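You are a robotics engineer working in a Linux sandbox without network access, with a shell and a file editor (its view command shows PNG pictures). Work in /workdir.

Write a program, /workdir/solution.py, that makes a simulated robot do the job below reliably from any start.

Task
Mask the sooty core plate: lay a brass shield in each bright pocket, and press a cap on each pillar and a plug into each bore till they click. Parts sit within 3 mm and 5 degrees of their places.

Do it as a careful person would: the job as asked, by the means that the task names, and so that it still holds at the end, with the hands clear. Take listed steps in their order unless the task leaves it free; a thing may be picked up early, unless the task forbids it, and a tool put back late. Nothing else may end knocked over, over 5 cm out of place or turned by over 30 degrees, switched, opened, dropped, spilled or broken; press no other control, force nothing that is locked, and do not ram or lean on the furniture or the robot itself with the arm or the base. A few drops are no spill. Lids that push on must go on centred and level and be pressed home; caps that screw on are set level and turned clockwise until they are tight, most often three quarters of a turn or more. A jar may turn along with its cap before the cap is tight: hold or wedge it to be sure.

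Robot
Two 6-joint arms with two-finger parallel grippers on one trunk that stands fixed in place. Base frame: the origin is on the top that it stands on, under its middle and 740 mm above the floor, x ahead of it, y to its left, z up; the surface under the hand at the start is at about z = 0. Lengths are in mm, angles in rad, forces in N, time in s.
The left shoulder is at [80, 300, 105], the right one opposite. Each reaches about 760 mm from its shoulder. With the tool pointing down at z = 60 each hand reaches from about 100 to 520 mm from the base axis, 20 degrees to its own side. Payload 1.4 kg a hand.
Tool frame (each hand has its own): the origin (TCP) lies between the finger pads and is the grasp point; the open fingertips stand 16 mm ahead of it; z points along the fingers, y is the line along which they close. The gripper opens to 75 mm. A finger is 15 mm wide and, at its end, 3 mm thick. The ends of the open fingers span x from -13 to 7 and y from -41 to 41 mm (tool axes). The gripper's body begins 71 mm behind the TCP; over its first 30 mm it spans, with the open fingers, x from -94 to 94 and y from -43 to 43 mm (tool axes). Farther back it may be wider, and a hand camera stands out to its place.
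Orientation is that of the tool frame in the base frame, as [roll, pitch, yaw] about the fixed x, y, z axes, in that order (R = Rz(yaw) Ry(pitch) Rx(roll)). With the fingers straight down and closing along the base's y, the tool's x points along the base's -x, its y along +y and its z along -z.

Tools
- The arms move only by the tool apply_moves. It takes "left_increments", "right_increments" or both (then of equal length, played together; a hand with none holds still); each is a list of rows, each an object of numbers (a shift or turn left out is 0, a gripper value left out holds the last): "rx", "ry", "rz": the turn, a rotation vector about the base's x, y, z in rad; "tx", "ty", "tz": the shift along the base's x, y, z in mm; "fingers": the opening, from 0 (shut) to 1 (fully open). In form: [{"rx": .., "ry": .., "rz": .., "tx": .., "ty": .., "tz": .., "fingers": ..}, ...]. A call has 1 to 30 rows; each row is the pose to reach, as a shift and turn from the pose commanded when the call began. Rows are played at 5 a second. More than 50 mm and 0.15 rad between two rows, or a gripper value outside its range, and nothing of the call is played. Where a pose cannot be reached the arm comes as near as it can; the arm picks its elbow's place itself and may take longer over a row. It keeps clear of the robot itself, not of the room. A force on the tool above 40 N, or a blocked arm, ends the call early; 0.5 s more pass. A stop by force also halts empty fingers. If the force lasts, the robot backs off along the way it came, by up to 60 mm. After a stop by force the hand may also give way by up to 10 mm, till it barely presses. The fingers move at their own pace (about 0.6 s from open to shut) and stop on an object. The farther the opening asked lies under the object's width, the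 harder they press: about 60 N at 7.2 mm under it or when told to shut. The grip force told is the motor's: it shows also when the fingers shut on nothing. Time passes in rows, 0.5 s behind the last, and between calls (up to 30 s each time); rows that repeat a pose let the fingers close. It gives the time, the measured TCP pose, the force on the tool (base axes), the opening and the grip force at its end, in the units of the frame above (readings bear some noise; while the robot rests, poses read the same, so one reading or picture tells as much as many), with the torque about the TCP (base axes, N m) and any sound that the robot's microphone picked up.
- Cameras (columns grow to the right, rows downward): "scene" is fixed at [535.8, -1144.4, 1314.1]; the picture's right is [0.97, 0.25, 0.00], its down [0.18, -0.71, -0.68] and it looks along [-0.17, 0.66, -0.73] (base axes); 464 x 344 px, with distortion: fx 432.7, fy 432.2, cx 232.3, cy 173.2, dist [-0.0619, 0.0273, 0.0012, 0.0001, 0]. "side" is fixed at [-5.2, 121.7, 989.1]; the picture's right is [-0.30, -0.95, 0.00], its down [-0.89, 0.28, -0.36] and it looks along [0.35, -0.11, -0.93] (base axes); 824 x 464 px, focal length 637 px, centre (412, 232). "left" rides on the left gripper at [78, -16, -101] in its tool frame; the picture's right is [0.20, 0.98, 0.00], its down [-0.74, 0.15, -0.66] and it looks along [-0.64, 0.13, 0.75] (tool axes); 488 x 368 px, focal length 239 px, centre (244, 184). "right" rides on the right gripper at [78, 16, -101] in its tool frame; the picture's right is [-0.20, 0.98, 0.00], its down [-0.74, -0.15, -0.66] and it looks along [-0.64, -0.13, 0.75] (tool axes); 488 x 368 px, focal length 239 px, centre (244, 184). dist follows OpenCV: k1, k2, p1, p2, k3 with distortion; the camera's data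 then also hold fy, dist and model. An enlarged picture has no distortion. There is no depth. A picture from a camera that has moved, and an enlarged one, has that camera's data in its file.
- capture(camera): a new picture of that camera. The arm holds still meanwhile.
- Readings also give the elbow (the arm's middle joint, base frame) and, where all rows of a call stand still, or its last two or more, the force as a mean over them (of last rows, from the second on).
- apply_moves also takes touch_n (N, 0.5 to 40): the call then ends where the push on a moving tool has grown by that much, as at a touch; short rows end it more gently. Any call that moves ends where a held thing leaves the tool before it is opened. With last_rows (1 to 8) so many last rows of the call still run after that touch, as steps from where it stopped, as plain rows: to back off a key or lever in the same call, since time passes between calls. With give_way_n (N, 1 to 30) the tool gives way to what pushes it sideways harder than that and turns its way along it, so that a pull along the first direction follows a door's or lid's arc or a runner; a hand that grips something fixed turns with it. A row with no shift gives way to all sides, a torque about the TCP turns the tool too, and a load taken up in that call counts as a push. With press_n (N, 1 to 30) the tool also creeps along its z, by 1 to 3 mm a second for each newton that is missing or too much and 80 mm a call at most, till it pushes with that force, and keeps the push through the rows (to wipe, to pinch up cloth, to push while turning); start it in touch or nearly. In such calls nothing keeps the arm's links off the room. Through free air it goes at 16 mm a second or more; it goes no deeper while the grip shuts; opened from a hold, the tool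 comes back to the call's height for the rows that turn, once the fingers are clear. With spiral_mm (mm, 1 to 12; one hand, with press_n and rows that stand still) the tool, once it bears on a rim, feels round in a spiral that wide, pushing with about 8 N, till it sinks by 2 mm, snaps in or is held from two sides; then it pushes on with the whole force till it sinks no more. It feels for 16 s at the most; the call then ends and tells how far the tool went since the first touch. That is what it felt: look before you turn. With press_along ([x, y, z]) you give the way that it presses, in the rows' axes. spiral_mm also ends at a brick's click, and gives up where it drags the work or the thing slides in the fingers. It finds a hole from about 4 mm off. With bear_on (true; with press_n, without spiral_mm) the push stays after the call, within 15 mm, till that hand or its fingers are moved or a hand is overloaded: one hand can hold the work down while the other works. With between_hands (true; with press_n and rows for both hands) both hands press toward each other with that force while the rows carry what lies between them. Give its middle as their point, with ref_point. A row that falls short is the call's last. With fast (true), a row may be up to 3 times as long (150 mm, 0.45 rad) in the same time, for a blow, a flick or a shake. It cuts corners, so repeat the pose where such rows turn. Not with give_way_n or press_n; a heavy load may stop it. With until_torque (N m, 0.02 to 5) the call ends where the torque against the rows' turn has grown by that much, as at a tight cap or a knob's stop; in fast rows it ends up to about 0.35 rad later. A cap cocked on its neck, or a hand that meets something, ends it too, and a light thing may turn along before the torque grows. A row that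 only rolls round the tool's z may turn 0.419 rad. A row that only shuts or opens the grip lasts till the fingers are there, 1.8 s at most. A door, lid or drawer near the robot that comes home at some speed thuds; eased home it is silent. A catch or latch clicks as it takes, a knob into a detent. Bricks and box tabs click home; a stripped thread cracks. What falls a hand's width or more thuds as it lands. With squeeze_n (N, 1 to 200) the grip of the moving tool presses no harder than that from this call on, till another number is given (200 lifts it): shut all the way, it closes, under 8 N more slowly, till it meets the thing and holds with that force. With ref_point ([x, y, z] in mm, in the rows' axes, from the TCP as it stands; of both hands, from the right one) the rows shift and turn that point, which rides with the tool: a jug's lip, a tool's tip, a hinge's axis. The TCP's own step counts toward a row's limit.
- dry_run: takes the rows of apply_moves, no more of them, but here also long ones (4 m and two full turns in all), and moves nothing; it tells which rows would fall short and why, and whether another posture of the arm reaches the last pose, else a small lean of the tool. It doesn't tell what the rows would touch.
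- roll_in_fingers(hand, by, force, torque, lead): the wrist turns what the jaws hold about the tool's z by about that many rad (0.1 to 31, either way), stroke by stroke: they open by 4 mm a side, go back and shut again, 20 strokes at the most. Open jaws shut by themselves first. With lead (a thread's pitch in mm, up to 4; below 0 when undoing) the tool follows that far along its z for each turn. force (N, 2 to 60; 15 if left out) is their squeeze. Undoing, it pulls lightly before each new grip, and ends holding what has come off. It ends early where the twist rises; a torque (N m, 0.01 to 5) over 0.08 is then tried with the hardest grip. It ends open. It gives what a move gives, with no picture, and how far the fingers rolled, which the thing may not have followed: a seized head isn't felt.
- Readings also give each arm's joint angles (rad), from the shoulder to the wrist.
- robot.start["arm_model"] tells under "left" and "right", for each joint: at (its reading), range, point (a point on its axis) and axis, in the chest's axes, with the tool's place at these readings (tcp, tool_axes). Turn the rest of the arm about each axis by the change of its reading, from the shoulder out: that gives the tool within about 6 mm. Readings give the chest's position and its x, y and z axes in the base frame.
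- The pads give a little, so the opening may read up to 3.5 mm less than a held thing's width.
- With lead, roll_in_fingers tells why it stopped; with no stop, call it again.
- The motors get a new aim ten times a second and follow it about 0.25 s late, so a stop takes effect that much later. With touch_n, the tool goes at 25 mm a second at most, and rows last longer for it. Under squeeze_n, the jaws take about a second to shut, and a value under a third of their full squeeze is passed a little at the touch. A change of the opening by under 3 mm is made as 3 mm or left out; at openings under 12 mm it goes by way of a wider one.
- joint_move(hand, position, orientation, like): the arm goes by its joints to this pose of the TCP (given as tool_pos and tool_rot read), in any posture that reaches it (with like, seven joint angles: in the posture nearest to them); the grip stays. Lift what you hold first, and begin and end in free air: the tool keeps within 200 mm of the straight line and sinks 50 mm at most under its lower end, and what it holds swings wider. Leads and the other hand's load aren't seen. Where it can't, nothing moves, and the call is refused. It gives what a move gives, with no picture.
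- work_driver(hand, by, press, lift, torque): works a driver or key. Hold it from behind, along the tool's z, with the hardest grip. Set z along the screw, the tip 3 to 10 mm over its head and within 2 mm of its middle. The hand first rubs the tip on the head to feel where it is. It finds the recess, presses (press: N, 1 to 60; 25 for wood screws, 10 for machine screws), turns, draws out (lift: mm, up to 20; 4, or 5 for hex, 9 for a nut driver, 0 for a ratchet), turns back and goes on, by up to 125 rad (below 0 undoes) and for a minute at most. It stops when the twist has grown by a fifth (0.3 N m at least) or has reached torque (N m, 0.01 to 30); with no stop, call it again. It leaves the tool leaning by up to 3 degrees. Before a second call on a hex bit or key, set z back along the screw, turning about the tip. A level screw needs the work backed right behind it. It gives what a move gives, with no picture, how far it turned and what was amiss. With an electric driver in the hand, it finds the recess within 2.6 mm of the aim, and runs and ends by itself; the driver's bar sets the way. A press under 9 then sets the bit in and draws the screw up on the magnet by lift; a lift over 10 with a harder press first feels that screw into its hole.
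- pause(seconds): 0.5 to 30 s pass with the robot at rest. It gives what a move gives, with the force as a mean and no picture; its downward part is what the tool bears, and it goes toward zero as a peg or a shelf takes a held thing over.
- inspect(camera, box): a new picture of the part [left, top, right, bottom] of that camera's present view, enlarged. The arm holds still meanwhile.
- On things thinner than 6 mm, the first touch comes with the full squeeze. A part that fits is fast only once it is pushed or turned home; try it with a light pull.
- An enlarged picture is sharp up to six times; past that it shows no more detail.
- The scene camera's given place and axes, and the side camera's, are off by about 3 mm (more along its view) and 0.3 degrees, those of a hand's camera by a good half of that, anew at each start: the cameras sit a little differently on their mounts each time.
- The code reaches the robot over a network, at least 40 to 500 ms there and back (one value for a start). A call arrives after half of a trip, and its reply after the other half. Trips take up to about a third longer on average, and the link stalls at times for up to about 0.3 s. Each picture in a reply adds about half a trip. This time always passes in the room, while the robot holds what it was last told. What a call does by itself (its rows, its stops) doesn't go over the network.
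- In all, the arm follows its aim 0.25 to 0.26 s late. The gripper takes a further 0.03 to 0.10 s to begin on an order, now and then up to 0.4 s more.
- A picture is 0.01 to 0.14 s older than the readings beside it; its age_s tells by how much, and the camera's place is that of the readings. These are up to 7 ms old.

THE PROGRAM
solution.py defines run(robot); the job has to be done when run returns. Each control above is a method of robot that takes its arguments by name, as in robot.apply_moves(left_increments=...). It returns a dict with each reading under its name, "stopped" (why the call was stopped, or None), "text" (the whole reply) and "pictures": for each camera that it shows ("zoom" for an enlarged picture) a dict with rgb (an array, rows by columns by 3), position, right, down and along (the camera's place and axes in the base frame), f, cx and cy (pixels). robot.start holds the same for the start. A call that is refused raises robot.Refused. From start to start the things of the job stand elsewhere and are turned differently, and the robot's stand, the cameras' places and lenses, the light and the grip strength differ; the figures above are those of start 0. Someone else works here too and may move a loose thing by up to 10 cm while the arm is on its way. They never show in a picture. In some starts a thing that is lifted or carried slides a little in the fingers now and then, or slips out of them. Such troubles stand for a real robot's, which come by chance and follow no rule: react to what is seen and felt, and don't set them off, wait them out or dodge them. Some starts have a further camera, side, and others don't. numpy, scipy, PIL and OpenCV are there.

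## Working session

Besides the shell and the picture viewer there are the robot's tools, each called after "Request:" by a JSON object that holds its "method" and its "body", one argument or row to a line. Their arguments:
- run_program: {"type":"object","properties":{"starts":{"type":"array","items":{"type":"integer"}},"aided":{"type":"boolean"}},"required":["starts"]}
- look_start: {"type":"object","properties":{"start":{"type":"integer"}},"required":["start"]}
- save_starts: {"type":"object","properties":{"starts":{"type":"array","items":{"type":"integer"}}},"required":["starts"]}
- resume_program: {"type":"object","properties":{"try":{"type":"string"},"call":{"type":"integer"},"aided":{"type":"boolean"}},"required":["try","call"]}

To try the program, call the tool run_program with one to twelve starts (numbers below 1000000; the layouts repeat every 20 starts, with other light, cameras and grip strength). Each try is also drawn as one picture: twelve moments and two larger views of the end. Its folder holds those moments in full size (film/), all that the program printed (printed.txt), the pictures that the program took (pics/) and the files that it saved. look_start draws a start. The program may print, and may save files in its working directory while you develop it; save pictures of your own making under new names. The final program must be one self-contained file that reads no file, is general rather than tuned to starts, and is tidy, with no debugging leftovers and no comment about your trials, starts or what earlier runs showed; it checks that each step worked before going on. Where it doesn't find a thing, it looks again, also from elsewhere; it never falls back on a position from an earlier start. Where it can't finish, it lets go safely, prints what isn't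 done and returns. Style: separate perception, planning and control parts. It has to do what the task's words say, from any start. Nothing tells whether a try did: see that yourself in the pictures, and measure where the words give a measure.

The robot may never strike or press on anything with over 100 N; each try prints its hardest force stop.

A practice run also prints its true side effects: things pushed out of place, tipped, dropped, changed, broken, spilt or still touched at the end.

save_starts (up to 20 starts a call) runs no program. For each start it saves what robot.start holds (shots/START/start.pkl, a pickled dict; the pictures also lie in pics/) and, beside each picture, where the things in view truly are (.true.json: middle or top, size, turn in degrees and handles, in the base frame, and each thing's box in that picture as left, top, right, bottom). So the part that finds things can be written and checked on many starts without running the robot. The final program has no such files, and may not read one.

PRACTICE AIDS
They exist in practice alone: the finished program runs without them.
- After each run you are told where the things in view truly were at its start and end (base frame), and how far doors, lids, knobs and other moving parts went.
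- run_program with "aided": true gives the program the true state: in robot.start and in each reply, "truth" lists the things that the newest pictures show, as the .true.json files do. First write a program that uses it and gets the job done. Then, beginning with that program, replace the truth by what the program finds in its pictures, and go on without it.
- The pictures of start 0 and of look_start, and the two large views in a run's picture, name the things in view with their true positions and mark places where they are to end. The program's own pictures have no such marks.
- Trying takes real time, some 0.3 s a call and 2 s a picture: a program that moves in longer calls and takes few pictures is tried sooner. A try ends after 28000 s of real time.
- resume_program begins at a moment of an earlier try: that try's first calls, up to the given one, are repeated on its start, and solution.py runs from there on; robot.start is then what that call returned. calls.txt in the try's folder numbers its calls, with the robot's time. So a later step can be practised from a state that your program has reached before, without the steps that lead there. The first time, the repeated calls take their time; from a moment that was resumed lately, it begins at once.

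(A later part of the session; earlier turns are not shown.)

Request:
{"method": "run_program", "body": {
  "starts": [100,3,5,6,8,11],
  "aided": true
}}

```text
start 100: the program ran to its end; ended at 821 s after 512 calls; force stops 0; side effects: none; picture: runs/025_start100/film.png
truly, at the start (base frame, mm): oblong shield middle [420.0, -321.0, 25.0], turned 122.0 degrees; round shield middle [277.0, 240.0, 25.0], turned -65.0 degrees; pillar cap middle [433.0, 209.0, 24.0], turned -169.0 degrees; pillar cap middle [496.0, 55.0, 24.0], turned -74.0 degrees; pillar cap middle [397.0, 282.0, 24.0], turned 2.0 degrees; wide pillar cap middle [352.0, 123.0, 29.0], turned -102.0 degrees; large bore plug middle [281.0, -165.0, 27.0], turned -93.0 degrees; large bore plug middle [286.0, 137.0, 27.0], turned -38.0 degrees; small bore plug middle [332.0, -162.0, 22.0], turned 89.0 degrees; small bore plug middle [361.0, -303.0, 22.0], turned 136.0 degrees; blue t-shirt middle [343.0, -521.0, 46.0], its own corners (two of the hem, then the upper outer ends) [[386.0, -423.0, 2.0], [367.0, -455.0, 2.0], [303.0, -424.0, 31.0], [317.0, -425.0, 4.0]], the middle of its top edge [322.0, -580.0, 79.0], 12% lying open; sooty core plate middle [372.0, -20.0, 39.0], turned -90.0 degrees; blue kit board middle [372.0, -20.0, 11.0], turned -90.0 degrees
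truly, at the end (base frame, mm): oblong shield middle [372.0, 8.0, 42.0], turned -91.0 degrees; round shield middle [372.0, -48.0, 42.0], turned 140.0 degrees; pillar cap middle [434.0, 207.0, 24.0], turned -63.0 degrees; pillar cap middle [494.0, 53.0, 24.0], turned -126.0 degrees; pillar cap middle [397.0, 279.0, 24.0], turned -85.0 degrees; wide pillar cap middle [352.0, 123.0, 29.0], turned -102.0 degrees; large bore plug middle [281.0, -165.0, 27.0], turned -93.0 degrees; large bore plug middle [286.0, 137.0, 27.0], turned -38.0 degrees; small bore plug middle [330.0, -162.0, 22.0], turned 178.0 degrees; small bore plug middle [360.0, -305.0, 22.0], turned -135.0 degrees; blue t-shirt middle [343.0, -521.0, 46.0], its own corners (two of the hem, then the upper outer ends) [[386.0, -423.0, 2.0], [367.0, -455.0, 2.0], [303.0, -424.0, 31.0], [317.0, -425.0, 4.0]], the middle of its top edge [322.0, -580.0, 79.0], 12% lying open; folded blue t-shirt middle [381.0, -799.0, 29.0], turned -89.0 degrees; folded blue t-shirt middle [398.0, -794.0, 9.0], turned -91.0 degrees
cpu 64

start 3: the program ran to its end; ended at 638 s after 572 calls; force stops 0; side effects: none; picture: runs/025_start3/film.png
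truly, at the start (base frame, mm): oblong shield middle [380.0, -263.0, 25.0], turned 73.0 degrees; round shield middle [380.0, 208.0, 25.0], turned -90.0 degrees; pillar cap middle [465.0, 231.0, 24.0], turned -136.0 degrees; pillar cap middle [424.0, -160.0, 24.0], turned -33.0 degrees; pillar cap middle [361.0, 261.0, 24.0], turned -36.0 degrees; wide pillar cap middle [532.0, -12.0, 15.0], turned 92.0 degrees; large bore plug middle [285.0, -235.0, 27.0], turned 2.0 degrees; large bore plug middle [308.0, 193.0, 27.0], turned 98.0 degrees; small bore plug middle [481.0, 41.0, 22.0], turned 86.0 degrees; small bore plug middle [309.0, -314.0, 22.0], turned 169.0 degrees; blue t-shirt middle [343.0, -521.0, 46.0], its own corners (two of the hem, then the upper outer ends) [[386.0, -423.0, 2.0], [367.0, -455.0, 2.0], [303.0, -424.0, 31.0], [317.0, -425.0, 4.0]], the middle of its top edge [322.0, -580.0, 79.0], 12% lying open; sooty core plate middle [372.0, -20.0, 39.0], turned -90.0 degrees; blue kit board middle [372.0, -20.0, 11.0], turned -90.0 degrees
truly, at the end (base frame, mm): oblong shield middle [372.0, 8.0, 42.0], turned 89.0 degrees; round shield middle [372.0, -48.0, 42.0], turned -177.0 degrees; pillar cap middle [464.0, 229.0, 24.0], turned -126.0 degrees; pillar cap middle [424.0, -162.0, 24.0], turned -78.0 degrees; pillar cap middle [364.0, 261.0, 24.0], turned -3.0 degrees; wide pillar cap middle [532.0, -12.0, 15.0], turned 92.0 degrees; large bore plug middle [285.0, -235.0, 27.0], turned 2.0 degrees; large bore plug middle [308.0, 193.0, 27.0], turned 98.0 degrees; small bore plug middle [479.0, 42.0, 22.0], turned 171.0 degrees; small bore plug middle [309.0, -317.0, 22.0], turned -105.0 degrees; blue t-shirt middle [343.0, -521.0, 46.0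], its own corners (two of the hem, then the upper outer ends) [[386.0, -423.0, 2.0], [367.0, -455.0, 2.0], [303.0, -424.0, 31.0], [317.0, -425.0, 4.0]], the middle of its top edge [322.0, -580.0, 79.0], 12% lying open; folded blue t-shirt middle [381.0, -799.0, 29.0], turned -89.0 degrees; folded blue t-shirt middle [398.0, -794.0, 9.0], turned -91.0 degrees
Setback: the oblong shield does not go onto its seat
cpu 72

start 5: the program ran to its end; ended at 493 s after 390 calls; force stops 0; side effects: none; picture: runs/025_start5/film.png
truly, at the start (base frame, mm): oblong shield middle [339.0, -258.0, 25.0], turned -14.0 degrees; round shield middle [330.0, 258.0, 25.0], turned -90.0 degrees; pillar cap middle [410.0, 312.0, 24.0], turned -87.0 degrees; pillar cap middle [393.0, -113.0, 24.0], turned 110.0 degrees; pillar cap middle [218.0, 210.0, 24.0], turned 93.0 degrees; wide pillar cap middle [428.0, 81.0, 29.0], turned -61.0 degrees; large bore plug middle [280.0, -249.0, 27.0], turned -96.0 degrees; large bore plug middle [305.0, 319.0, 27.0], turned 100.0 degrees; small bore plug middle [302.0, -108.0, 22.0], turned 59.0 degrees; small bore plug middle [241.0, -222.0, 22.0], turned 59.0 degrees; blue t-shirt middle [293.0, -471.0, 46.0], its own corners (two of the hem, then the upper outer ends) [[336.0, -373.0, 2.0], [317.0, -405.0, 2.0], [253.0, -374.0, 31.0], [267.0, -375.0, 4.0]], the middle of its top edge [272.0, -530.0, 79.0], 12% lying open; sooty core plate middle [322.0, 30.0, 39.0], turned -90.0 degrees; blue kit board middle [322.0, 30.0, 11.0], turned -90.0 degrees
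truly, at the end (base frame, mm): oblong shield middle [322.0, 58.0, 42.0], turned -90.0 degrees; round shield middle [321.0, 2.0, 42.0], turned 150.0 degrees; pillar cap middle [412.0, 310.0, 24.0], turned -53.0 degrees; pillar cap middle [394.0, -111.0, 24.0], turned 69.0 degrees; pillar cap middle [221.0, 211.0, 24.0], turned 30.0 degrees; wide pillar cap middle [428.0, 81.0, 29.0], turned -60.0 degrees; large bore plug middle [280.0, -249.0, 27.0], turned -96.0 degrees; large bore plug middle [305.0, 319.0, 27.0], turned 100.0 degrees; small bore plug middle [304.0, -109.0, 22.0], turned -29.0 degrees; small bore plug middle [242.0, -222.0, 22.0], turned -29.0 degrees; blue t-shirt middle [293.0, -471.0, 46.0], its own corners (two of the hem, then the upper outer ends) [[336.0, -373.0, 2.0], [317.0, -405.0, 2.0], [253.0, -374.0, 31.0], [267.0, -375.0, 4.0]], the middle of its top edge [272.0, -530.0, 79.0], 12% lying open; folded blue t-shirt middle [331.0, -749.0, 29.0], turned -89.0 degrees; folded blue t-shirt middle [348.0, -744.0, 9.0], turned -91.0 degrees
cpu 54

start 6: the program ran to its end; ended at 748 s after 475 calls; force stops 0; side effects: none; picture: runs/025_start6/film.png
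truly, at the start (base frame, mm): oblong shield middle [261.0, -118.0, 25.0], turned 82.0 degrees; round shield middle [313.0, 284.0, 25.0], turned 167.0 degrees; pillar cap middle [216.0, 210.0, 24.0], turned 55.0 degrees; pillar cap middle [384.0, -138.0, 24.0], turned -36.0 degrees; pillar cap middle [213.0, 61.0, 24.0], turned -31.0 degrees; wide pillar cap middle [426.0, 193.0, 29.0], turned 149.0 degrees; large bore plug middle [244.0, -218.0, 27.0], turned 173.0 degrees; large bore plug middle [229.0, 289.0, 27.0], turned 25.0 degrees; small bore plug middle [463.0, -74.0, 14.0], turned -26.0 degrees; small bore plug middle [282.0, -203.0, 22.0], turned 90.0 degrees; blue t-shirt middle [293.0, -471.0, 46.0], its own corners (two of the hem, then the upper outer ends) [[336.0, -373.0, 2.0], [317.0, -405.0, 2.0], [253.0, -374.0, 31.0], [267.0, -375.0, 4.0]], the middle of its top edge [272.0, -530.0, 79.0], 12% lying open; sooty core plate middle [322.0, 30.0, 39.0], turned -90.0 degrees; blue kit board middle [322.0, 30.0, 11.0], turned -90.0 degrees
truly, at the end (base frame, mm): oblong shield middle [322.0, 58.0, 42.0], turned 90.0 degrees; round shield middle [322.0, 2.0, 42.0], turned 132.0 degrees; pillar cap middle [217.0, 212.0, 24.0], turned 73.0 degrees; pillar cap middle [385.0, -140.0, 24.0], turned -53.0 degrees; pillar cap middle [214.0, 64.0, 24.0], turned 60.0 degrees; wide pillar cap middle [426.0, 193.0, 29.0], turned 149.0 degrees; large bore plug middle [244.0, -218.0, 27.0], turned 173.0 degrees; large bore plug middle [229.0, 289.0, 27.0], turned 25.0 degrees; small bore plug middle [464.0, -72.0, 14.0], turned 5.0 degrees; small bore plug middle [284.0, -203.0, 22.0], turned 4.0 degrees; blue t-shirt middle [293.0, -471.0, 46.0], its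 own corners (two of the hem, then the upper outer ends) [[336.0, -373.0, 2.0], [317.0, -405.0, 2.0], [253.0, -374.0, 31.0], [267.0, -375.0, 4.0]], the middle of its top edge [272.0, -530.0, 79.0], 12% lying open; folded blue t-shirt middle [331.0, -749.0, 29.0], turned -89.0 degrees; folded blue t-shirt middle [348.0, -744.0, 9.0], turned -91.0 degrees
Setback: the round shield is not where it was
Setback: apply_moves stopped in row 5 (right hand): the held thing left the tool; the commanded pose is now the measured one
Setback: apply_moves stopped in row 4 (left hand): the held thing left the tool; the commanded pose is now the measured one
Setback: apply_moves stopped in row 5 (left hand): the held thing left the tool; the commanded pose is now the measured one
cpu 70

start 8: the program ran to its end; ended at 580 s after 436 calls; force stops 0; side effects: none; picture: runs/025_start8/film.png
truly, at the start (base frame, mm): oblong shield middle [262.0, -300.0, 25.0], turned 107.0 degrees; round shield middle [378.0, 285.0, 25.0], turned 162.0 degrees; pillar cap middle [490.0, 286.0, 24.0], turned -137.0 degrees; pillar cap middle [404.0, 118.0, 24.0], turned 170.0 degrees; pillar cap middle [449.0, 270.0, 24.0], turned 179.0 degrees; wide pillar cap middle [544.0, 159.0, 15.0], turned 97.0 degrees; large bore plug middle [468.0, -267.0, 27.0], turned -80.0 degrees; large bore plug middle [280.0, 241.0, 27.0], turned 28.0 degrees; small bore plug middle [531.0, -121.0, 10.0], turned -2.0 degrees; small bore plug middle [376.0, -296.0, 22.0], turned -57.0 degrees; blue t-shirt middle [343.0, -521.0, 46.0], its own corners (two of the hem, then the upper outer ends) [[386.0, -423.0, 2.0], [367.0, -455.0, 2.0], [303.0, -424.0, 31.0], [317.0, -425.0, 4.0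]], the middle of its top edge [322.0, -580.0, 79.0], 12% lying open; sooty core plate middle [372.0, -20.0, 39.0], turned -90.0 degrees; blue kit board middle [372.0, -20.0, 11.0], turned -90.0 degrees
truly, at the end (base frame, mm): oblong shield middle [372.0, 8.0, 42.0], turned 89.0 degrees; round shield middle [372.0, -48.0, 42.0], turned 94.0 degrees; pillar cap middle [489.0, 284.0, 24.0], turned -118.0 degrees; pillar cap middle [402.0, 119.0, 24.0], turned 165.0 degrees; pillar cap middle [449.0, 267.0, 24.0], turned -88.0 degrees; wide pillar cap middle [544.0, 159.0, 15.0], turned 97.0 degrees; large bore plug middle [468.0, -267.0, 27.0], turned -80.0 degrees; large bore plug middle [280.0, 241.0, 27.0], turned 28.0 degrees; small bore plug middle [531.0, -121.0, 10.0], turned -2.0 degrees; small bore plug middle [374.0, -297.0, 22.0], turned -136.0 degrees; blue t-shirt middle [343.0, -521.0, 46.0], its own corners (two of the hem, then the upper outer ends) [[386.0, -423.0, 2.0], [367.0, -455.0, 2.0], [303.0, -424.0, 31.0], [317.0, -425.0, 4.0]], the middle of its top edge [322.0, -580.0, 79.0], 12% lying open; folded blue t-shirt middle [381.0, -799.0, 29.0], turned -89.0 degrees; folded blue t-shirt middle [398.0, -794.0, 9.0], turned -91.0 degrees
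Setback: apply_moves stopped in row 5 (right hand): the held thing left the tool; the commanded pose is now the measured one
Setback: apply_moves stopped in row 15 (right hand): the held thing left the tool; the commanded pose is now the measured one
cpu 62

start 11: the program ran to its end; ended at 520 s after 421 calls; force stops 0; side effects: none; picture: runs/025_start11/film.png
truly, at the start (base frame, mm): oblong shield middle [232.0, -183.0, 25.0], turned 113.0 degrees; round shield middle [207.0, 67.0, 25.0], turned 63.0 degrees; pillar cap middle [379.0, 204.0, 24.0], turned 13.0 degrees; pillar cap middle [351.0, 127.0, 24.0], turned -24.0 degrees; pillar cap middle [279.0, 279.0, 24.0], turned -151.0 degrees; wide pillar cap middle [478.0, 16.0, 15.0], turned -91.0 degrees; large bore plug middle [423.0, -249.0, 27.0], turned -73.0 degrees; large bore plug middle [369.0, 261.0, 27.0], turned 120.0 degrees; small bore plug middle [312.0, 111.0, 22.0], turned -145.0 degrees; small bore plug middle [297.0, -285.0, 22.0], turned 61.0 degrees; blue t-shirt middle [293.0, -521.0, 46.0], its own corners (two of the hem, then the upper outer ends) [[336.0, -423.0, 2.0], [317.0, -455.0, 2.0], [253.0, -424.0, 31.0], [267.0, -425.0, 4.0]], the middle of its top edge [272.0, -580.0, 79.0], 12% lying open; sooty core plate middle [322.0, -20.0, 39.0], turned -90.0 degrees; blue kit board middle [322.0, -20.0, 11.0], turned -90.0 degrees
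truly, at the end (base frame, mm): oblong shield middle [322.0, 8.0, 42.0], turned -90.0 degrees; round shield middle [322.0, -48.0, 42.0], turned -66.0 degrees; pillar cap middle [381.0, 204.0, 24.0], turned -2.0 degrees; pillar cap middle [353.0, 127.0, 24.0], turned 3.0 degrees; pillar cap middle [277.0, 279.0, 24.0], turned 177.0 degrees; wide pillar cap middle [478.0, 16.0, 15.0], turned -91.0 degrees; large bore plug middle [423.0, -249.0, 27.0], turned -73.0 degrees; large bore plug middle [369.0, 261.0, 27.0], turned 119.0 degrees; small bore plug middle [312.0, 108.0, 22.0], turned -80.0 degrees; small bore plug middle [300.0, -286.0, 22.0], turned -13.0 degrees; blue t-shirt middle [293.0, -521.0, 46.0], its own corners (two of the hem, then the upper outer ends) [[336.0, -423.0, 2.0], [317.0, -455.0, 2.0], [253.0, -424.0, 31.0], [267.0, -425.0, 4.0]], the middle of its top edge [272.0, -580.0, 79.0], 12% lying open; folded blue t-shirt middle [331.0, -799.0, 29.0], turned -89.0 degrees; folded blue t-shirt middle [348.0, -794.0, 9.0], turned -91.0 degrees
cpu 56
```

```bash
cd /workdir && for s in 100 3 5 6 8 11; do echo == $s; grep -hE "MISPLACE|VERDICT|pocket|TROUBLE| sunk | blocked " runs/025_start$s/trace.txt | cut -c1-190; done
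```

```text
== 100
[60 p35 t110] MISPLACE round shield [0.87 3.08 0.  ] [0.03 2.76 4.86]
[65 p37 t115]   pocket [(0.93, 0.75, 3.7), (0.943, 0.45, 8.0), (0.927, 0.49, 8.2), (0.947, 0.52, 8.2), (0.964, 0.5, 8.2), (0.947, 0.44, 8.4), (0.95, 0.38, 8.4), (0.962, 0.34, 8.5), (0.961, 0
[65 p37 t115] VERDICT round shield True [([372.0, -48.0, 42.0], 0, [29.0, 54.0])]
[70 p39 t130]   pocket [(0.941, 0.71, 2.7), (0.932, 0.48, 8.1), (0.888, 0.51, 8.2), (0.872, 0.47, 8.4), (0.897, 0.41, 8.2), (0.953, 0.47, 8.1), (0.953, 0.37, 8.4), (0.946, 0.32, 8.4), (0.948
[111 p54 t198] MISPLACE round shield [-1.81 -2.12  0.  ] [-1.79 -2.69  5.06]
[116 p56 t202]   pocket [(0.944, 0.87, 2.7), (0.948, 0.42, 8.4), (0.953, 0.55, 8.5), (0.928, 0.51, 8.2), (0.884, 0.55, 8.4), (0.875, 0.58, 8.4), (0.901, 0.53, 8.2), (0.94, 0.45, 8.1), (0.947
[116 p56 t202] VERDICT round shield True [([372.0, -48.0, 42.0], 0, [29.0, 54.0])]
[119 p58 t208]   pocket [(0.945, 0.71, 1.6), (0.946, 0.45, 8.0), (0.89, 0.45, 8.2), (0.873, 0.52, 8.2), (0.895, 0.43, 8.2), (0.951, 0.49, 8.0), (0.95, 0.4, 8.3), (0.94, 0.38, 8.5), (0.943, 0
[161 p73 t272] MISPLACE round shield [ 1.01 -1.9   0.  ] [ 1.12 -1.53  4.93]
[166 p75 t276]   pocket [(0.921, 0.79, 1.4), (0.933, 0.45, 8.4), (0.946, 0.48, 8.3), (0.928, 0.45, 8.0), (0.885, 0.45, 8.2), (0.895, 0.55, 8.2), (0.916, 0.48, 8.2), (0.946, 0.57, 8.2), (0.94
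[166 p75 t276] VERDICT round shield True [([372.0, -48.0, 42.0], 0, [29.0, 54.0])]
[169 p77 t283]   pocket [(0.917, 0.75, 1.6), (0.931, 0.41, 8.0), (0.937, 0.51, 8.4), (0.932, 0.5, 8.5), (0.949, 0.49, 8.5), (0.945, 0.47, 7.9), (0.907, 0.43, 8.2), (0.883, 0.44, 8.2), (0.889
[214 p95 t356] sunk [ 0.49 -0.11 -2.05] 0.38 [ 0.   0.7 -0.1]
[219 p97 t361]   pocket [(0.907, 0.79, 1.1), (0.936, 0.47, 8.4), (0.944, 0.54, 8.5), (0.931, 0.45, 8.1), (0.889, 0.42, 8.2), (0.874, 0.5, 8.2), (0.902, 0.49, 8.2), (0.938, 0.46, 8.2), (0.939
[242 p106 t402] MISPLACE oblong shield [-0.2  -1.33  0.  ] [-0.4  -0.01  4.24]
[247 p108 t407]   pocket [(0.943, 0.93, 3.4), (0.882, 0.42, 6.7), (0.914, 0.43, 10.4), (0.879, 0.43, 10.4), (0.97, 0.47, 0.0)]
[247 p108 t407] VERDICT oblong shield True [([372.0, 8.0, 42.0], 0, [29.0, 54.0])]
[251 p110 t420]   pocket [(0.906, 0.9, 0.8), (0.937, 0.48, 6.7), (0.816, 0.51, 10.6), (0.927, 0.54, 6.5), (0.938, 0.43, 10.6), (0.977, 0.59, 0.0)]
[299 p125 t506] MISPLACE oblong shield [ 0.65 -2.82  0.  ] [ 0.4  -2.84  4.82]
[304 p127 t511]   pocket [(0.853, 0.71, 3.7), (0.784, 0.47, 6.8), (0.78, 0.36, 10.5), (0.899, 0.54, 10.3), (0.862, 0.43, 0.0)]
[304 p127 t511] VERDICT oblong shield False [([372.0, 8.0, 45.0], 14, [29.0, 61.0])]
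[309 p129 t530]   pocket [(0.903, 0.81, 10.4), (0.85, 0.27, 6.8), (0.786, 0.5, 10.6), (0.882, 0.47, 6.7), (0.937, 0.83, 10.8), (0.834, 0.43, 0.0)]
[350 p144 t606] MISPLACE oblong shield [-2.57 -2.1   0.  ] [-3.63 -2.12  4.85]
[355 p146 t611]   pocket [(0.914, 0.76, 3.3), (0.71, 0.37, 6.9), (0.685, 0.4, 10.3), (0.919, 0.41, 6.6), (0.802, 0.37, 10.6)]
[355 p146 t611] VERDICT oblong shield False [([370.0, 6.0, 49.0], 0, [36.0, 61.0])]
[358 p148 t621]   pocket [(0.928, 0.84, 0.9), (0.845, 0.31, 6.7), (0.921, 0.51, 6.8), (0.839, 0.35, 10.5)]
[409 p166 t696] blocked [ 0.17 -0.39  5.3 ] 0.41 [-2.3  2.4  2.7]
[437 p172 t728] blocked [0.61 0.37 4.97] 0.27 [-1.6  2.3  2.4]
[469 p178 t765] blocked [ 0.08 -1.1   4.8 ] 0.41 [-0.5  0.8  4.1]
[491 p181 t791] blocked [ 0.97 -0.85  5.52] 0.51 [-0.4  0.1  3.1]
[506 p184 t810] sunk [ 0.37  1.9  -1.76] 0.37 [ 1.4 -2.1  0.5]
[511 p186 t814]   pocket [(0.921, 0.59, 1.8), (0.923, 0.5, 6.6), (0.917, 0.39, 10.5), (0.907, 0.55, 6.6), (0.927, 0.54, 10.5), (0.969, 0.66, 0.0)]
== 3
[64 p35 t88] MISPLACE round shield [-3.01  0.68  0.  ] [-3.85  0.68  5.35]
[69 p37 t92]   pocket [(0.918, 0.71, 3.9), (0.957, 0.52, 8.7), (0.962, 0.39, 8.4), (0.959, 0.39, 8.4), (0.955, 0.41, 8.3), (0.962, 0.55, 8.3), (0.934, 0.5, 8.4), (0.921, 0.47, 8.3), (0.948, 
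[69 p37 t92] VERDICT round shield True [([372.0, -48.0, 42.0], 0, [29.0, 54.0])]
[73 p39 t104]   pocket [(0.901, 0.73, 2.2), (0.924, 0.42, 8.1), (0.928, 0.46, 8.5), (0.93, 0.48, 8.4), (0.937, 0.45, 8.3), (0.946, 0.47, 8.1), (0.902, 0.46, 8.3), (0.885, 0.46, 8.2), (0.906,
[112 p54 t151] MISPLACE round shield [-1.44  1.28  0.  ] [-2.24  1.14  5.61]
[117 p56 t155]   pocket [(0.952, 0.82, 2.6), (0.938, 0.5, 8.3), (0.949, 0.51, 8.4), (0.924, 0.5, 8.2), (0.887, 0.5, 8.3), (0.882, 0.45, 8.2), (0.907, 0.42, 8.1), (0.94, 0.45, 8.1), (0.939, 0
[117 p56 t155] VERDICT round shield True [([372.0, -48.0, 42.0], 0, [29.0, 54.0])]
[120 p58 t161]   pocket [(0.938, 0.93, 0.4), (0.904, 0.38, 8.1), (0.931, 0.44, 8.0), (0.936, 0.46, 8.4), (0.935, 0.46, 8.4), (0.937, 0.49, 8.3), (0.934, 0.45, 8.1), (0.905, 0.5, 8.2), (0.891
[157 p73 t209] MISPLACE round shield [ 2.65 -0.42  0.  ] [4.34 0.71 4.82]
[162 p75 t212]   pocket [(0.946, 0.81, 3.1), (0.936, 0.48, 8.3), (0.948, 0.5, 8.4), (0.936, 0.46, 8.0), (0.886, 0.55, 8.4), (0.883, 0.46, 8.3), (0.908, 0.41, 8.2), (0.941, 0.46, 8.1), (0.941
[162 p75 t212] VERDICT round shield True [([372.0, -48.0, 42.0], 0, [29.0, 54.0])]
[165 p77 t217]   pocket [(0.948, 0.74, 2.5), (0.939, 0.52, 8.1), (0.9, 0.54, 8.3), (0.878, 0.45, 8.3), (0.89, 0.4, 8.3), (0.939, 0.41, 8.0), (0.948, 0.4, 8.3), (0.939, 0.34, 8.5), (0.945, 0.
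[205 p95 t262] sunk [ 0.55 -0.02 -1.51] 0.23 [5.5 5.  1.1]
[210 p97 t265]   pocket [(0.951, 0.82, 3.0), (0.941, 0.52, 8.3), (0.954, 0.51, 8.5), (0.928, 0.46, 8.3), (0.863, 0.43, 8.3), (0.859, 0.42, 8.3), (0.911, 0.43, 8.2), (0.938, 0.45, 8.1), (0.94
[233 p106 t293] MISPLACE oblong shield [-0.52 -1.57  0.  ] [ 0.1  -0.79  5.21]
[238 p108 t296]   pocket [(0.865, 0.69, 6.2), (0.841, 0.44, 6.6), (0.915, 0.65, 0.0)]
[238 p108 t296] VERDICT oblong shield True [([372.0, 9.0, 45.0], 14, [29.0, 61.0])]
[241 p110 t301]   pocket [(0.868, 0.65, 4.9), (0.854, 0.49, 6.8), (0.826, 0.49, 10.5), (0.948, 0.42, 0.0)]
[277 p125 t348] MISPLACE oblong shield [2.68 2.01 0.  ] [1.85 1.5  5.09]
[282 p127 t352]   pocket [(0.925, 0.87, 3.1), (0.931, 0.57, 6.6), (0.894, 0.57, 10.6), (0.822, 0.53, 6.6)]
[282 p127 t352] VERDICT oblong shield False [([374.0, 11.0, 49.0], 0, [36.0, 61.0])]
[286 p129 t363]   pocket [(0.887, 0.72, 6.0), (0.761, 0.29, 7.5), (0.871, 0.37, 10.6), (0.792, 0.46, 6.8)]
[324 p144 t406] MISPLACE oblong shield [ 1.8  -3.17  0.  ] [ 1.87 -3.3   5.21]
[329 p146 t410]   pocket [(0.905, 0.68, 4.3), (0.908, 0.4, 6.8), (0.81, 0.49, 6.7), (0.819, 0.32, 10.6)]
[329 p146 t410] VERDICT oblong shield False [([374.0, 3.0, 49.0], 0, [36.0, 61.0])]
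[332 p148 t416]   pocket [(0.868, 0.76, 5.5), (0.765, 0.42, 7.4), (0.692, 0.34, 10.6), (0.65, 0.38, 6.7), (0.842, 0.32, 10.6)]
[381 p166 t466] blocked [ 0.44 -0.04  4.99] 0.27 [-2.7  3.4  2.3]
[400 p169 t482] blocked [0.58 0.44 5.06] 0.81 [-2.7  2.7  3.1]
[423 p172 t500] blocked [-0.64 -0.6   4.79] 0.73 [-2.4  0.9  3.3]
[445 p175 t518] blocked [ 0.65 -0.37  5.11] 0.30 [-0.2  1.   3.4]
[467 p178 t536] blocked [1.51 0.78 4.44] 0.51 [-1.6  1.7  3.6]
[485 p181 t551] blocked [-0.23 -1.69  5.02] 1.49 [-3.2  2.5  1.2]
[487 p181 t553] TROUBLE the oblong shield does not go onto its seat
[543 p199 t610] blocked [ 0.5  -1.11  4.97] 0.67 [ 0.3 -0.7  4.7]
[565 p205 t626] sunk [-1.56 -1.38 -1.35] 0.14 [ 3.  -2.8  1.1]
[570 p207 t630]   pocket [(0.932, 0.68, 4.0), (0.89, 0.57, 6.8), (0.88, 0.52, 10.4), (0.916, 0.41, 10.4), (0.972, 0.51, 0.0)]
== 5
[58 p35 t78] MISPLACE round shield [-1.13 -2.19  0.  ] [-1.3  -1.36  1.8 ]
[63 p37 t82]   pocket [(0.933, 0.75, 2.8), (0.936, 0.45, 8.4), (0.937, 0.43, 8.5), (0.94, 0.42, 8.1), (0.917, 0.39, 8.2), (0.891, 0.42, 8.2), (0.904, 0.45, 8.1), (0.938, 0.43, 7.9), (0.944, 
[63 p37 t82] VERDICT round shield True [([321.0, 2.0, 42.0], 0, [29.0, 54.0])]
[66 p39 t86]   pocket [(0.903, 0.73, 2.4), (0.943, 0.43, 8.3), (0.93, 0.45, 8.5), (0.933, 0.45, 8.4), (0.933, 0.51, 8.2), (0.909, 0.44, 8.1), (0.886, 0.5, 8.2), (0.899, 0.54, 8.2), (0.916, 0
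[109 p54 t138] MISPLACE round shield [0.71 2.93 0.  ] [0.44 3.29 5.44]
[114 p56 t142]   pocket [(0.934, 0.78, 2.8), (0.937, 0.49, 8.3), (0.943, 0.43, 8.5), (0.941, 0.47, 8.1), (0.903, 0.49, 8.2), (0.875, 0.47, 8.3), (0.886, 0.42, 8.3), (0.93, 0.46, 8.1), (0.944
[114 p56 t142] VERDICT round shield True [([322.0, 2.0, 42.0], 0, [29.0, 54.0])]
[117 p58 t149]   pocket [(0.915, 0.74, 2.2), (0.895, 0.38, 8.3), (0.878, 0.41, 8.4), (0.907, 0.46, 8.2), (0.945, 0.42, 8.2), (0.931, 0.51, 8.5), (0.928, 0.39, 8.4), (0.936, 0.36, 8.5), (0.92
[156 p73 t202] MISPLACE round shield [-0.53  2.79  0.  ] [-0.46  2.93  4.86]
[161 p75 t206]   pocket [(0.946, 0.81, 3.3), (0.938, 0.49, 8.3), (0.941, 0.47, 8.4), (0.945, 0.44, 8.1), (0.905, 0.51, 8.3), (0.85, 0.41, 8.3), (0.89, 0.44, 8.3), (0.926, 0.45, 8.2), (0.944,
[161 p75 t206] VERDICT round shield True [([322.0, 2.0, 42.0], 0, [29.0, 54.0])]
[164 p77 t213]   pocket [(0.918, 0.68, 1.8), (0.911, 0.4, 8.1), (0.89, 0.3, 8.3), (0.901, 0.44, 8.2), (0.933, 0.37, 8.1), (0.934, 0.48, 8.4), (0.922, 0.44, 8.5), (0.933, 0.45, 8.5), (0.936, 
[209 p95 t271] sunk [-0.03  0.06 -1.39] 0.12 [ 2.6 -2.9  0.4]
[214 p97 t275]   pocket [(0.927, 0.69, 2.8), (0.939, 0.4, 8.4), (0.938, 0.49, 8.4), (0.941, 0.46, 8.1), (0.91, 0.5, 8.2), (0.888, 0.51, 8.1), (0.902, 0.47, 8.1), (0.932, 0.47, 7.9), (0.94, 0
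[237 p106 t309] MISPLACE oblong shield [-1.86 -2.69  0.  ] [-2.54 -2.17  5.51]
[242 p108 t313] VERDICT oblong shield False [([320.0, 55.0, 49.0], 0, [36.0, 61.0])]
[247 p110 t328]   pocket [(0.908, 0.83, 2.2), (0.739, 0.39, 6.8), (0.758, 0.37, 10.6), (0.771, 0.37, 6.8), (0.911, 0.42, 10.5)]
[284 p125 t370] MISPLACE oblong shield [2.86 0.32 0.  ] [1.93 1.05 5.59]
[289 p127 t374]   pocket [(0.876, 0.9, 2.1), (0.933, 0.59, 10.5), (0.879, 0.6, 6.8), (0.881, 0.41, 10.5), (0.984, 0.71, 0.0)]
[289 p127 t374] VERDICT oblong shield True [([322.0, 58.0, 42.0], 0, [29.0, 54.0])]
[292 p129 t378]   pocket [(0.931, 0.93, 1.5), (0.9, 0.42, 10.5), (0.912, 0.57, 6.8), (0.944, 0.67, 10.6), (0.976, 0.66, 0.0)]
[330 p144 t429] MISPLACE oblong shield [-1.62 -2.11  0.  ] [-3.08 -1.19  5.43]
[335 p146 t432] VERDICT oblong shield False [([318.0, 55.0, 49.0], 0, [36.0, 61.0])]
[384 p166 t485] sunk [ 0.51 -0.24 -0.97] 0.27 [ 3.4 -1.6  0.2]
[389 p168 t489]   pocket [(0.93, 0.86, 1.0), (0.922, 0.46, 6.8), (0.94, 0.52, 10.5), (0.901, 0.56, 6.7), (0.92, 0.4, 10.3), (0.976, 0.82, 0.0)]
== 6
[57 p36 t112] TROUBLE the round shield is not where it was
[84 p46 t155] MISPLACE round shield [ 1.66 -2.62  0.  ] [ 1.89 -2.39  6.34]
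[89 p48 t160]   pocket [(0.914, 0.75, 1.4), (0.935, 0.48, 8.4), (0.932, 0.43, 8.4), (0.944, 0.51, 8.5), (0.926, 0.45, 8.2), (0.897, 0.49, 8.1), (0.88, 0.45, 8.2), (0.908, 0.45, 8.1), (0.942,
[89 p48 t160] VERDICT round shield True [([322.0, 2.0, 42.0], 0, [29.0, 54.0])]
[93 p50 t172]   pocket [(0.944, 0.85, 3.1), (0.9, 0.48, 8.3), (0.951, 0.42, 8.1), (0.952, 0.42, 8.5), (0.946, 0.41, 8.4), (0.952, 0.5, 8.5), (0.933, 0.38, 8.1), (0.893, 0.46, 8.2), (0.882, 0
[98 p50 t182] TROUBLE apply_moves stopped in row 5 (right hand): the held thing left the tool; the commanded pose is now the measured one
[103 p52 t186]   pocket [(0.935, 0.8, 3.1), (0.912, 0.48, 8.2), (0.95, 0.51, 8.3), (0.955, 0.43, 8.4), (0.944, 0.48, 8.4), (0.957, 0.46, 8.5), (0.939, 0.47, 8.2), (0.894, 0.48, 8.3), (0.884,
[108 p54 t199]   pocket [(0.946, 0.84, 2.2), (0.949, 0.56, 8.3), (0.939, 0.51, 8.4), (0.944, 0.45, 8.4), (0.94, 0.49, 8.1), (0.907, 0.54, 8.1), (0.851, 0.47, 8.2), (0.872, 0.43, 8.4), (0.918
[146 p69 t261] MISPLACE round shield [0.88 1.03 0.  ] [-0.06  1.42 -1.64]
[151 p71 t266]   pocket [(0.913, 0.77, 1.1), (0.939, 0.5, 8.5), (0.934, 0.44, 8.4), (0.939, 0.51, 8.4), (0.92, 0.48, 8.2), (0.894, 0.52, 8.1), (0.871, 0.44, 8.3), (0.908, 0.43, 8.2), (0.945,
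[151 p71 t266] VERDICT round shield True [([322.0, 2.0, 42.0], 0, [29.0, 54.0])]
[154 p73 t270]   pocket [(0.91, 0.75, 2.0), (0.946, 0.46, 8.2), (0.935, 0.46, 8.4), (0.933, 0.48, 8.3), (0.94, 0.53, 8.5), (0.919, 0.5, 8.1), (0.879, 0.4, 8.3), (0.879, 0.45, 8.2), (0.91, 0.
[196 p88 t338] MISPLACE round shield [-3.13  1.9   0.  ] [-1.41  1.28  5.1 ]
[201 p90 t343]   pocket [(0.948, 0.83, 2.8), (0.944, 0.46, 8.4), (0.938, 0.47, 8.4), (0.947, 0.47, 8.2), (0.914, 0.51, 8.2), (0.854, 0.42, 8.2), (0.874, 0.51, 8.3), (0.904, 0.48, 8.2), (0.93
[201 p90 t343] VERDICT round shield True [([322.0, 2.0, 42.0], 0, [29.0, 54.0])]
[204 p92 t351]   pocket [(0.918, 0.7, 1.8), (0.91, 0.36, 8.2), (0.906, 0.42, 8.2), (0.903, 0.48, 8.2), (0.948, 0.4, 8.1), (0.946, 0.48, 8.4), (0.934, 0.45, 8.5), (0.943, 0.47, 8.4), (0.933, 
[233 p104 t390] TROUBLE apply_moves stopped in row 4 (left hand): the held thing left the tool; the commanded pose is now the measured one
[258 p115 t431] MISPLACE oblong shield [1.51 0.44 0.  ] [ 0.99 -1.95 -1.13]
[263 p117 t436]   pocket [(0.932, 0.54, 2.3), (0.819, 0.39, 10.5), (0.921, 0.5, 6.6), (0.937, 0.34, 10.5), (0.976, 0.62, 0.0)]
[263 p117 t436] VERDICT oblong shield True [([322.0, 58.0, 42.0], 0, [29.0, 54.0])]
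[268 p119 t452]   pocket [(0.915, 0.75, 0.3), (0.886, 0.47, 6.7), (0.901, 0.51, 10.3), (0.916, 0.44, 10.4), (0.964, 0.48, 0.0)]
[305 p134 t503] MISPLACE oblong shield [ 3.38 -1.25  0.  ] [ 3.04 -0.86  5.1 ]
[310 p136 t508]   pocket [(0.807, 0.65, 7.1), (0.956, 0.73, 7.0), (0.782, 0.49, 10.5), (0.831, 0.44, 6.8), (0.897, 0.52, 10.5)]
[310 p136 t508] VERDICT oblong shield False [([324.0, 58.0, 45.0], 9, [29.0, 61.0])]
[313 p138 t517]   pocket [(0.934, 0.75, 9.1), (0.97, 0.47, 7.0), (0.925, 0.59, 10.6), (0.867, 0.34, 10.5), (0.831, 0.36, 0.0)]
[353 p153 t577] MISPLACE oblong shield [-3.   -1.55  0.  ] [-3.85 -1.67  5.01]
[358 p155 t582]   pocket [(0.917, 0.8, 11.6), (0.92, 0.36, 10.4), (0.969, 0.7, 6.9), (0.926, 0.37, 10.6)]
[358 p155 t582] VERDICT oblong shield False [([321.0, 58.0, 45.0], 9, [29.0, 61.0])]
[361 p157 t591]   pocket [(0.913, 0.77, 2.9), (0.825, 0.56, 6.8), (0.919, 0.51, 10.6), (0.962, 0.79, 6.8), (0.855, 0.31, 10.6), (0.911, 0.35, 0.0)]
[411 p175 t661] blocked [ 0.76 -0.96  5.2 ] 0.99 [ 2.  -1.1  5.1]
[423 p178 t674] sunk [-1.14 -0.66 -1.72] 0.37 [ 1.7 -0.9  1.1]
[428 p180 t678]   pocket [(0.906, 0.73, 2.7), (0.892, 0.56, 6.7), (0.902, 0.55, 10.3), (0.938, 0.37, 6.9), (0.924, 0.35, 10.4), (0.974, 0.62, 0.0)]
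[437 p184 t692] TROUBLE apply_moves stopped in row 5 (left hand): the held thing left the tool; the commanded pose is now the measured one
[468 p198 t734] sunk [-1.34 -0.17 -1.84] 0.49 [ 2.1 -2.5  0.6]
[473 p200 t738]   pocket [(0.938, 0.85, 0.5), (0.897, 0.41, 8.2), (0.877, 0.43, 8.3), (0.9, 0.49, 8.2), (0.941, 0.43, 8.1), (0.945, 0.46, 8.4), (0.942, 0.41, 8.4), (0.948, 0.38, 8.3), (0.949
== 8
[65 p35 t95] MISPLACE round shield [ 0.72 -3.51  0.  ] [ 2.08 -2.21  5.58]
[70 p37 t99]   pocket [(0.945, 0.69, 3.2), (0.953, 0.48, 8.3), (0.931, 0.57, 8.5), (0.925, 0.49, 8.4), (0.954, 0.42, 8.4), (0.949, 0.51, 8.1), (0.92, 0.51, 8.2), (0.907, 0.39, 8.2), (0.93, 0
[70 p37 t99] VERDICT round shield True [([372.0, -48.0, 42.0], 0, [29.0, 54.0])]
[74 p39 t109]   pocket [(0.944, 0.71, 2.7), (0.944, 0.51, 8.2), (0.899, 0.54, 8.3), (0.882, 0.47, 8.4), (0.9, 0.36, 8.2), (0.949, 0.46, 8.1), (0.953, 0.4, 8.4), (0.948, 0.36, 8.5), (0.956, 0
[111 p54 t165] MISPLACE round shield [ 1.01 -1.9   0.  ] [ 0.61 -1.04 -0.06]
[116 p56 t169]   pocket [(0.914, 0.79, 1.4), (0.942, 0.44, 8.3), (0.954, 0.5, 8.3), (0.929, 0.46, 8.1), (0.885, 0.45, 8.2), (0.895, 0.54, 8.2), (0.918, 0.48, 8.1), (0.943, 0.53, 8.2), (0.947
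[116 p56 t169] VERDICT round shield True [([372.0, -48.0, 42.0], 0, [29.0, 54.0])]
[119 p58 t175]   pocket [(0.918, 0.73, 1.4), (0.914, 0.45, 8.1), (0.939, 0.46, 8.3), (0.937, 0.49, 8.5), (0.95, 0.5, 8.5), (0.949, 0.54, 8.1), (0.915, 0.48, 8.2), (0.892, 0.48, 8.2), (0.894,
[126 p60 t185] TROUBLE apply_moves stopped in row 5 (right hand): the held thing left the tool; the commanded pose is now the measured one
[131 p62 t189]   pocket [(0.937, 0.82, 2.6), (0.892, 0.42, 8.2), (0.935, 0.38, 8.2), (0.927, 0.4, 8.4), (0.931, 0.38, 8.5), (0.936, 0.47, 8.4), (0.91, 0.48, 8.3), (0.856, 0.42, 8.3), (0.863,
[134 p64 t197]   pocket [(0.928, 0.69, 1.6), (0.944, 0.46, 8.1), (0.902, 0.47, 8.2), (0.883, 0.38, 8.3), (0.917, 0.47, 8.2), (0.95, 0.47, 8.0), (0.946, 0.42, 8.5), (0.93, 0.47, 8.5), (0.944,
[175 p79 t243] MISPLACE round shield [-0.63  2.81  0.  ] [-1.8   1.25  5.96]
[180 p81 t247]   pocket [(0.944, 0.83, 1.4), (0.941, 0.41, 8.0), (0.91, 0.4, 8.2), (0.893, 0.44, 8.2), (0.912, 0.4, 8.1), (0.946, 0.48, 8.1), (0.95, 0.49, 8.5), (0.938, 0.51, 8.5), (0.947, 0
[180 p81 t247] VERDICT round shield True [([372.0, -48.0, 42.0], 0, [29.0, 54.0])]
[183 p83 t250]   pocket [(0.936, 0.73, 1.1), (0.94, 0.41, 8.1), (0.912, 0.44, 8.2), (0.896, 0.43, 8.2), (0.914, 0.41, 8.1), (0.937, 0.47, 8.1), (0.951, 0.46, 8.4), (0.936, 0.52, 8.4), (0.943
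[190 p85 t261] TROUBLE apply_moves stopped in row 15 (right hand): the held thing left the tool; the commanded pose is now the measured one
[223 p99 t301] sunk [ 0.22  0.03 -1.17] 0.47 [2.7 1.4 0.8]
[228 p101 t305]   pocket [(0.925, 0.72, 3.9), (0.945, 0.5, 8.4), (0.944, 0.47, 8.1), (0.904, 0.44, 8.2), (0.892, 0.4, 8.3), (0.906, 0.48, 8.1), (0.944, 0.56, 8.0), (0.945, 0.45, 8.3), (0.942
[253 p110 t341] MISPLACE oblong shield [-1.03 -2.35  0.  ] [-1.62 -2.21  4.43]
[258 p112 t345]   pocket [(0.829, 0.76, 4.4), (0.784, 0.44, 6.7), (0.771, 0.31, 10.5), (0.913, 0.48, 10.6), (0.859, 0.39, 0.0)]
[258 p112 t345] VERDICT oblong shield False [([372.0, 8.0, 45.0], 14, [29.0, 61.0])]
[264 p114 t362]   pocket [(0.91, 0.84, 11.1), (0.91, 0.56, 6.7), (0.815, 0.48, 10.6), (0.877, 0.35, 6.8), (0.954, 0.85, 10.8), (0.818, 0.57, 0.0)]
[303 p129 t413] MISPLACE oblong shield [-0.2  -1.33  0.  ] [-0.21 -1.45  4.33]
[308 p131 t417]   pocket [(0.859, 0.68, 5.6), (0.828, 0.55, 6.8), (0.891, 0.42, 10.3)]
[308 p131 t417] VERDICT oblong shield False [([372.0, 9.0, 45.0], 14, [29.0, 61.0])]
[311 p133 t425]   pocket [(0.925, 0.79, 9.2), (0.916, 0.61, 6.8), (0.788, 0.26, 10.6), (0.896, 0.25, 6.8), (0.944, 0.78, 10.7), (0.844, 0.37, 0.0)]
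[347 p148 t474] MISPLACE oblong shield [ 1.25 -0.84  0.  ] [ 1.8  -0.33  4.82]
[352 p150 t478]   pocket [(0.869, 0.72, 7.2), (0.872, 0.49, 6.7), (0.772, 0.45, 10.6), (0.828, 0.42, 6.9), (0.942, 0.56, 10.7), (0.854, 0.48, 0.0)]
[352 p150 t478] VERDICT oblong shield False [([372.0, 7.0, 45.0], 14, [29.0, 61.0])]
[355 p152 t487]   pocket [(0.897, 0.92, 12.7), (0.906, 0.61, 6.7), (0.816, 0.44, 10.6), (0.873, 0.34, 6.9), (0.954, 0.85, 10.8), (0.807, 0.48, 0.0)]
[417 p173 t559] blocked [ 0.35 -0.27  5.42] 1.05 [-2.9  2.7  1.9]
[430 p176 t571] sunk [ 0.74  1.19 -1.45] 0.13 [ 0.4  0.3 -0.7]
[435 p178 t575]   pocket [(0.945, 0.94, 3.4), (0.925, 0.35, 10.6), (0.916, 0.54, 6.6), (0.802, 0.36, 10.6), (0.969, 0.65, 0.0)]
== 11
[54 p35 t72] MISPLACE round shield [1.15 2.35 0.  ] [1.81 3.34 5.76]
[59 p37 t76]   pocket [(0.945, 0.86, 2.8), (0.935, 0.39, 8.4), (0.943, 0.54, 8.4), (0.924, 0.44, 8.1), (0.887, 0.49, 8.3), (0.876, 0.53, 8.3), (0.908, 0.47, 8.2), (0.943, 0.48, 8.1), (0.94, 
[59 p37 t76] VERDICT round shield True [([322.0, -48.0, 42.0], 0, [29.0, 54.0])]
[62 p39 t81]   pocket [(0.909, 0.72, 2.0), (0.932, 0.49, 8.0), (0.89, 0.49, 8.2), (0.867, 0.47, 8.3), (0.89, 0.44, 8.2), (0.921, 0.4, 8.1), (0.945, 0.4, 8.3), (0.932, 0.42, 8.5), (0.938, 0.4
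[99 p54 t130] MISPLACE round shield [ 1.01 -1.9   0.  ] [ 0.54 -0.79  0.66]
[104 p56 t134]   pocket [(0.914, 0.81, 1.9), (0.938, 0.44, 8.4), (0.946, 0.42, 8.3), (0.926, 0.38, 8.2), (0.893, 0.54, 8.2), (0.887, 0.51, 8.2), (0.915, 0.41, 8.2), (0.936, 0.48, 8.2), (0.93
[104 p56 t134] VERDICT round shield True [([321.0, -48.0, 42.0], 0, [29.0, 54.0])]
[107 p58 t138]   pocket [(0.9, 0.76, 2.1), (0.946, 0.43, 8.2), (0.907, 0.45, 8.3), (0.876, 0.4, 8.3), (0.89, 0.51, 8.3), (0.92, 0.45, 8.2), (0.939, 0.52, 8.6), (0.927, 0.44, 8.4), (0.936, 0.
[147 p73 t184] MISPLACE round shield [2.6 0.8 0. ] [3.38 1.47 5.17]
[152 p75 t188]   pocket [(0.944, 0.87, 2.7), (0.936, 0.39, 8.5), (0.943, 0.52, 8.4), (0.924, 0.45, 8.1), (0.888, 0.53, 8.3), (0.881, 0.55, 8.3), (0.908, 0.46, 8.2), (0.943, 0.48, 8.1), (0.93
[152 p75 t188] VERDICT round shield True [([322.0, -48.0, 42.0], 0, [29.0, 54.0])]
[155 p77 t192]   pocket [(0.948, 0.74, 2.0), (0.937, 0.53, 8.2), (0.902, 0.48, 8.2), (0.874, 0.47, 8.2), (0.878, 0.46, 8.3), (0.92, 0.43, 8.2), (0.948, 0.45, 8.3), (0.932, 0.45, 8.4), (0.94,
[197 p95 t239] sunk [ 0.88  0.4  -0.95] 0.20 [2.5 1.7 0.5]
[202 p97 t243]   pocket [(0.929, 0.69, 2.7), (0.939, 0.45, 8.4), (0.947, 0.46, 8.3), (0.922, 0.36, 8.2), (0.906, 0.46, 8.1), (0.891, 0.53, 8.2), (0.915, 0.53, 8.1), (0.937, 0.46, 8.2), (0.93
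[225 p106 t274] MISPLACE oblong shield [-1.03  0.8   0.  ] [-0.76  1.39 -0.11]
[230 p108 t278]   pocket [(0.892, 0.88, 0.5), (0.912, 0.64, 6.5), (0.911, 0.59, 10.5), (0.93, 0.52, 10.5), (0.948, 0.53, 0.0)]
[230 p108 t278] VERDICT oblong shield True [([322.0, 8.0, 42.0], 0, [29.0, 54.0])]
[233 p110 t288]   pocket [(0.909, 0.94, 0.5), (0.934, 0.48, 6.7), (0.838, 0.42, 10.6), (0.932, 0.62, 6.6), (0.907, 0.53, 10.7), (0.981, 0.59, 0.0)]
[280 p125 t352] MISPLACE oblong shield [0.91 2.44 0.  ] [ 0.28  0.53 -0.9 ]
[285 p127 t357]   pocket [(0.938, 0.83, 2.1), (0.885, 0.48, 10.6), (0.869, 0.63, 6.7), (0.915, 0.43, 10.4), (0.969, 0.79, 0.0)]
[285 p127 t357] VERDICT oblong shield True [([322.0, 8.0, 42.0], 0, [29.0, 54.0])]
[289 p129 t369]   pocket [(0.899, 0.85, 0.5), (0.88, 0.63, 6.7), (0.834, 0.43, 10.5), (0.97, 0.71, 0.0)]
[333 p144 t419] MISPLACE oblong shield [ 3.57 -1.15  0.  ] [2.76 0.45 5.41]
[338 p146 t423]   pocket [(0.894, 0.85, 9.3), (0.942, 0.52, 7.1), (0.914, 0.53, 10.6), (0.76, 0.35, 6.7), (0.917, 0.41, 10.5)]
[338 p146 t423] VERDICT oblong shield False [([323.0, 8.0, 45.0], 9, [29.0, 61.0])]
[341 p148 t429]   pocket [(0.926, 0.71, 9.9), (0.972, 0.56, 7.0), (0.933, 0.53, 10.5), (0.84, 0.45, 6.8), (0.866, 0.3, 10.5), (0.879, 0.49, 0.0)]
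[400 p169 t495] blocked [0.04 0.02 5.19] 0.05 [-0.4  0.6  4.8]
[415 p172 t509] sunk [-0.19 -0.99 -1.  ] 0.49 [ 1.5 -0.7  0.5]
[420 p174 t513]   pocket [(0.908, 0.96, 0.2), (0.937, 0.6, 6.7), (0.92, 0.62, 10.6), (0.964, 0.65, 0.0)]
```

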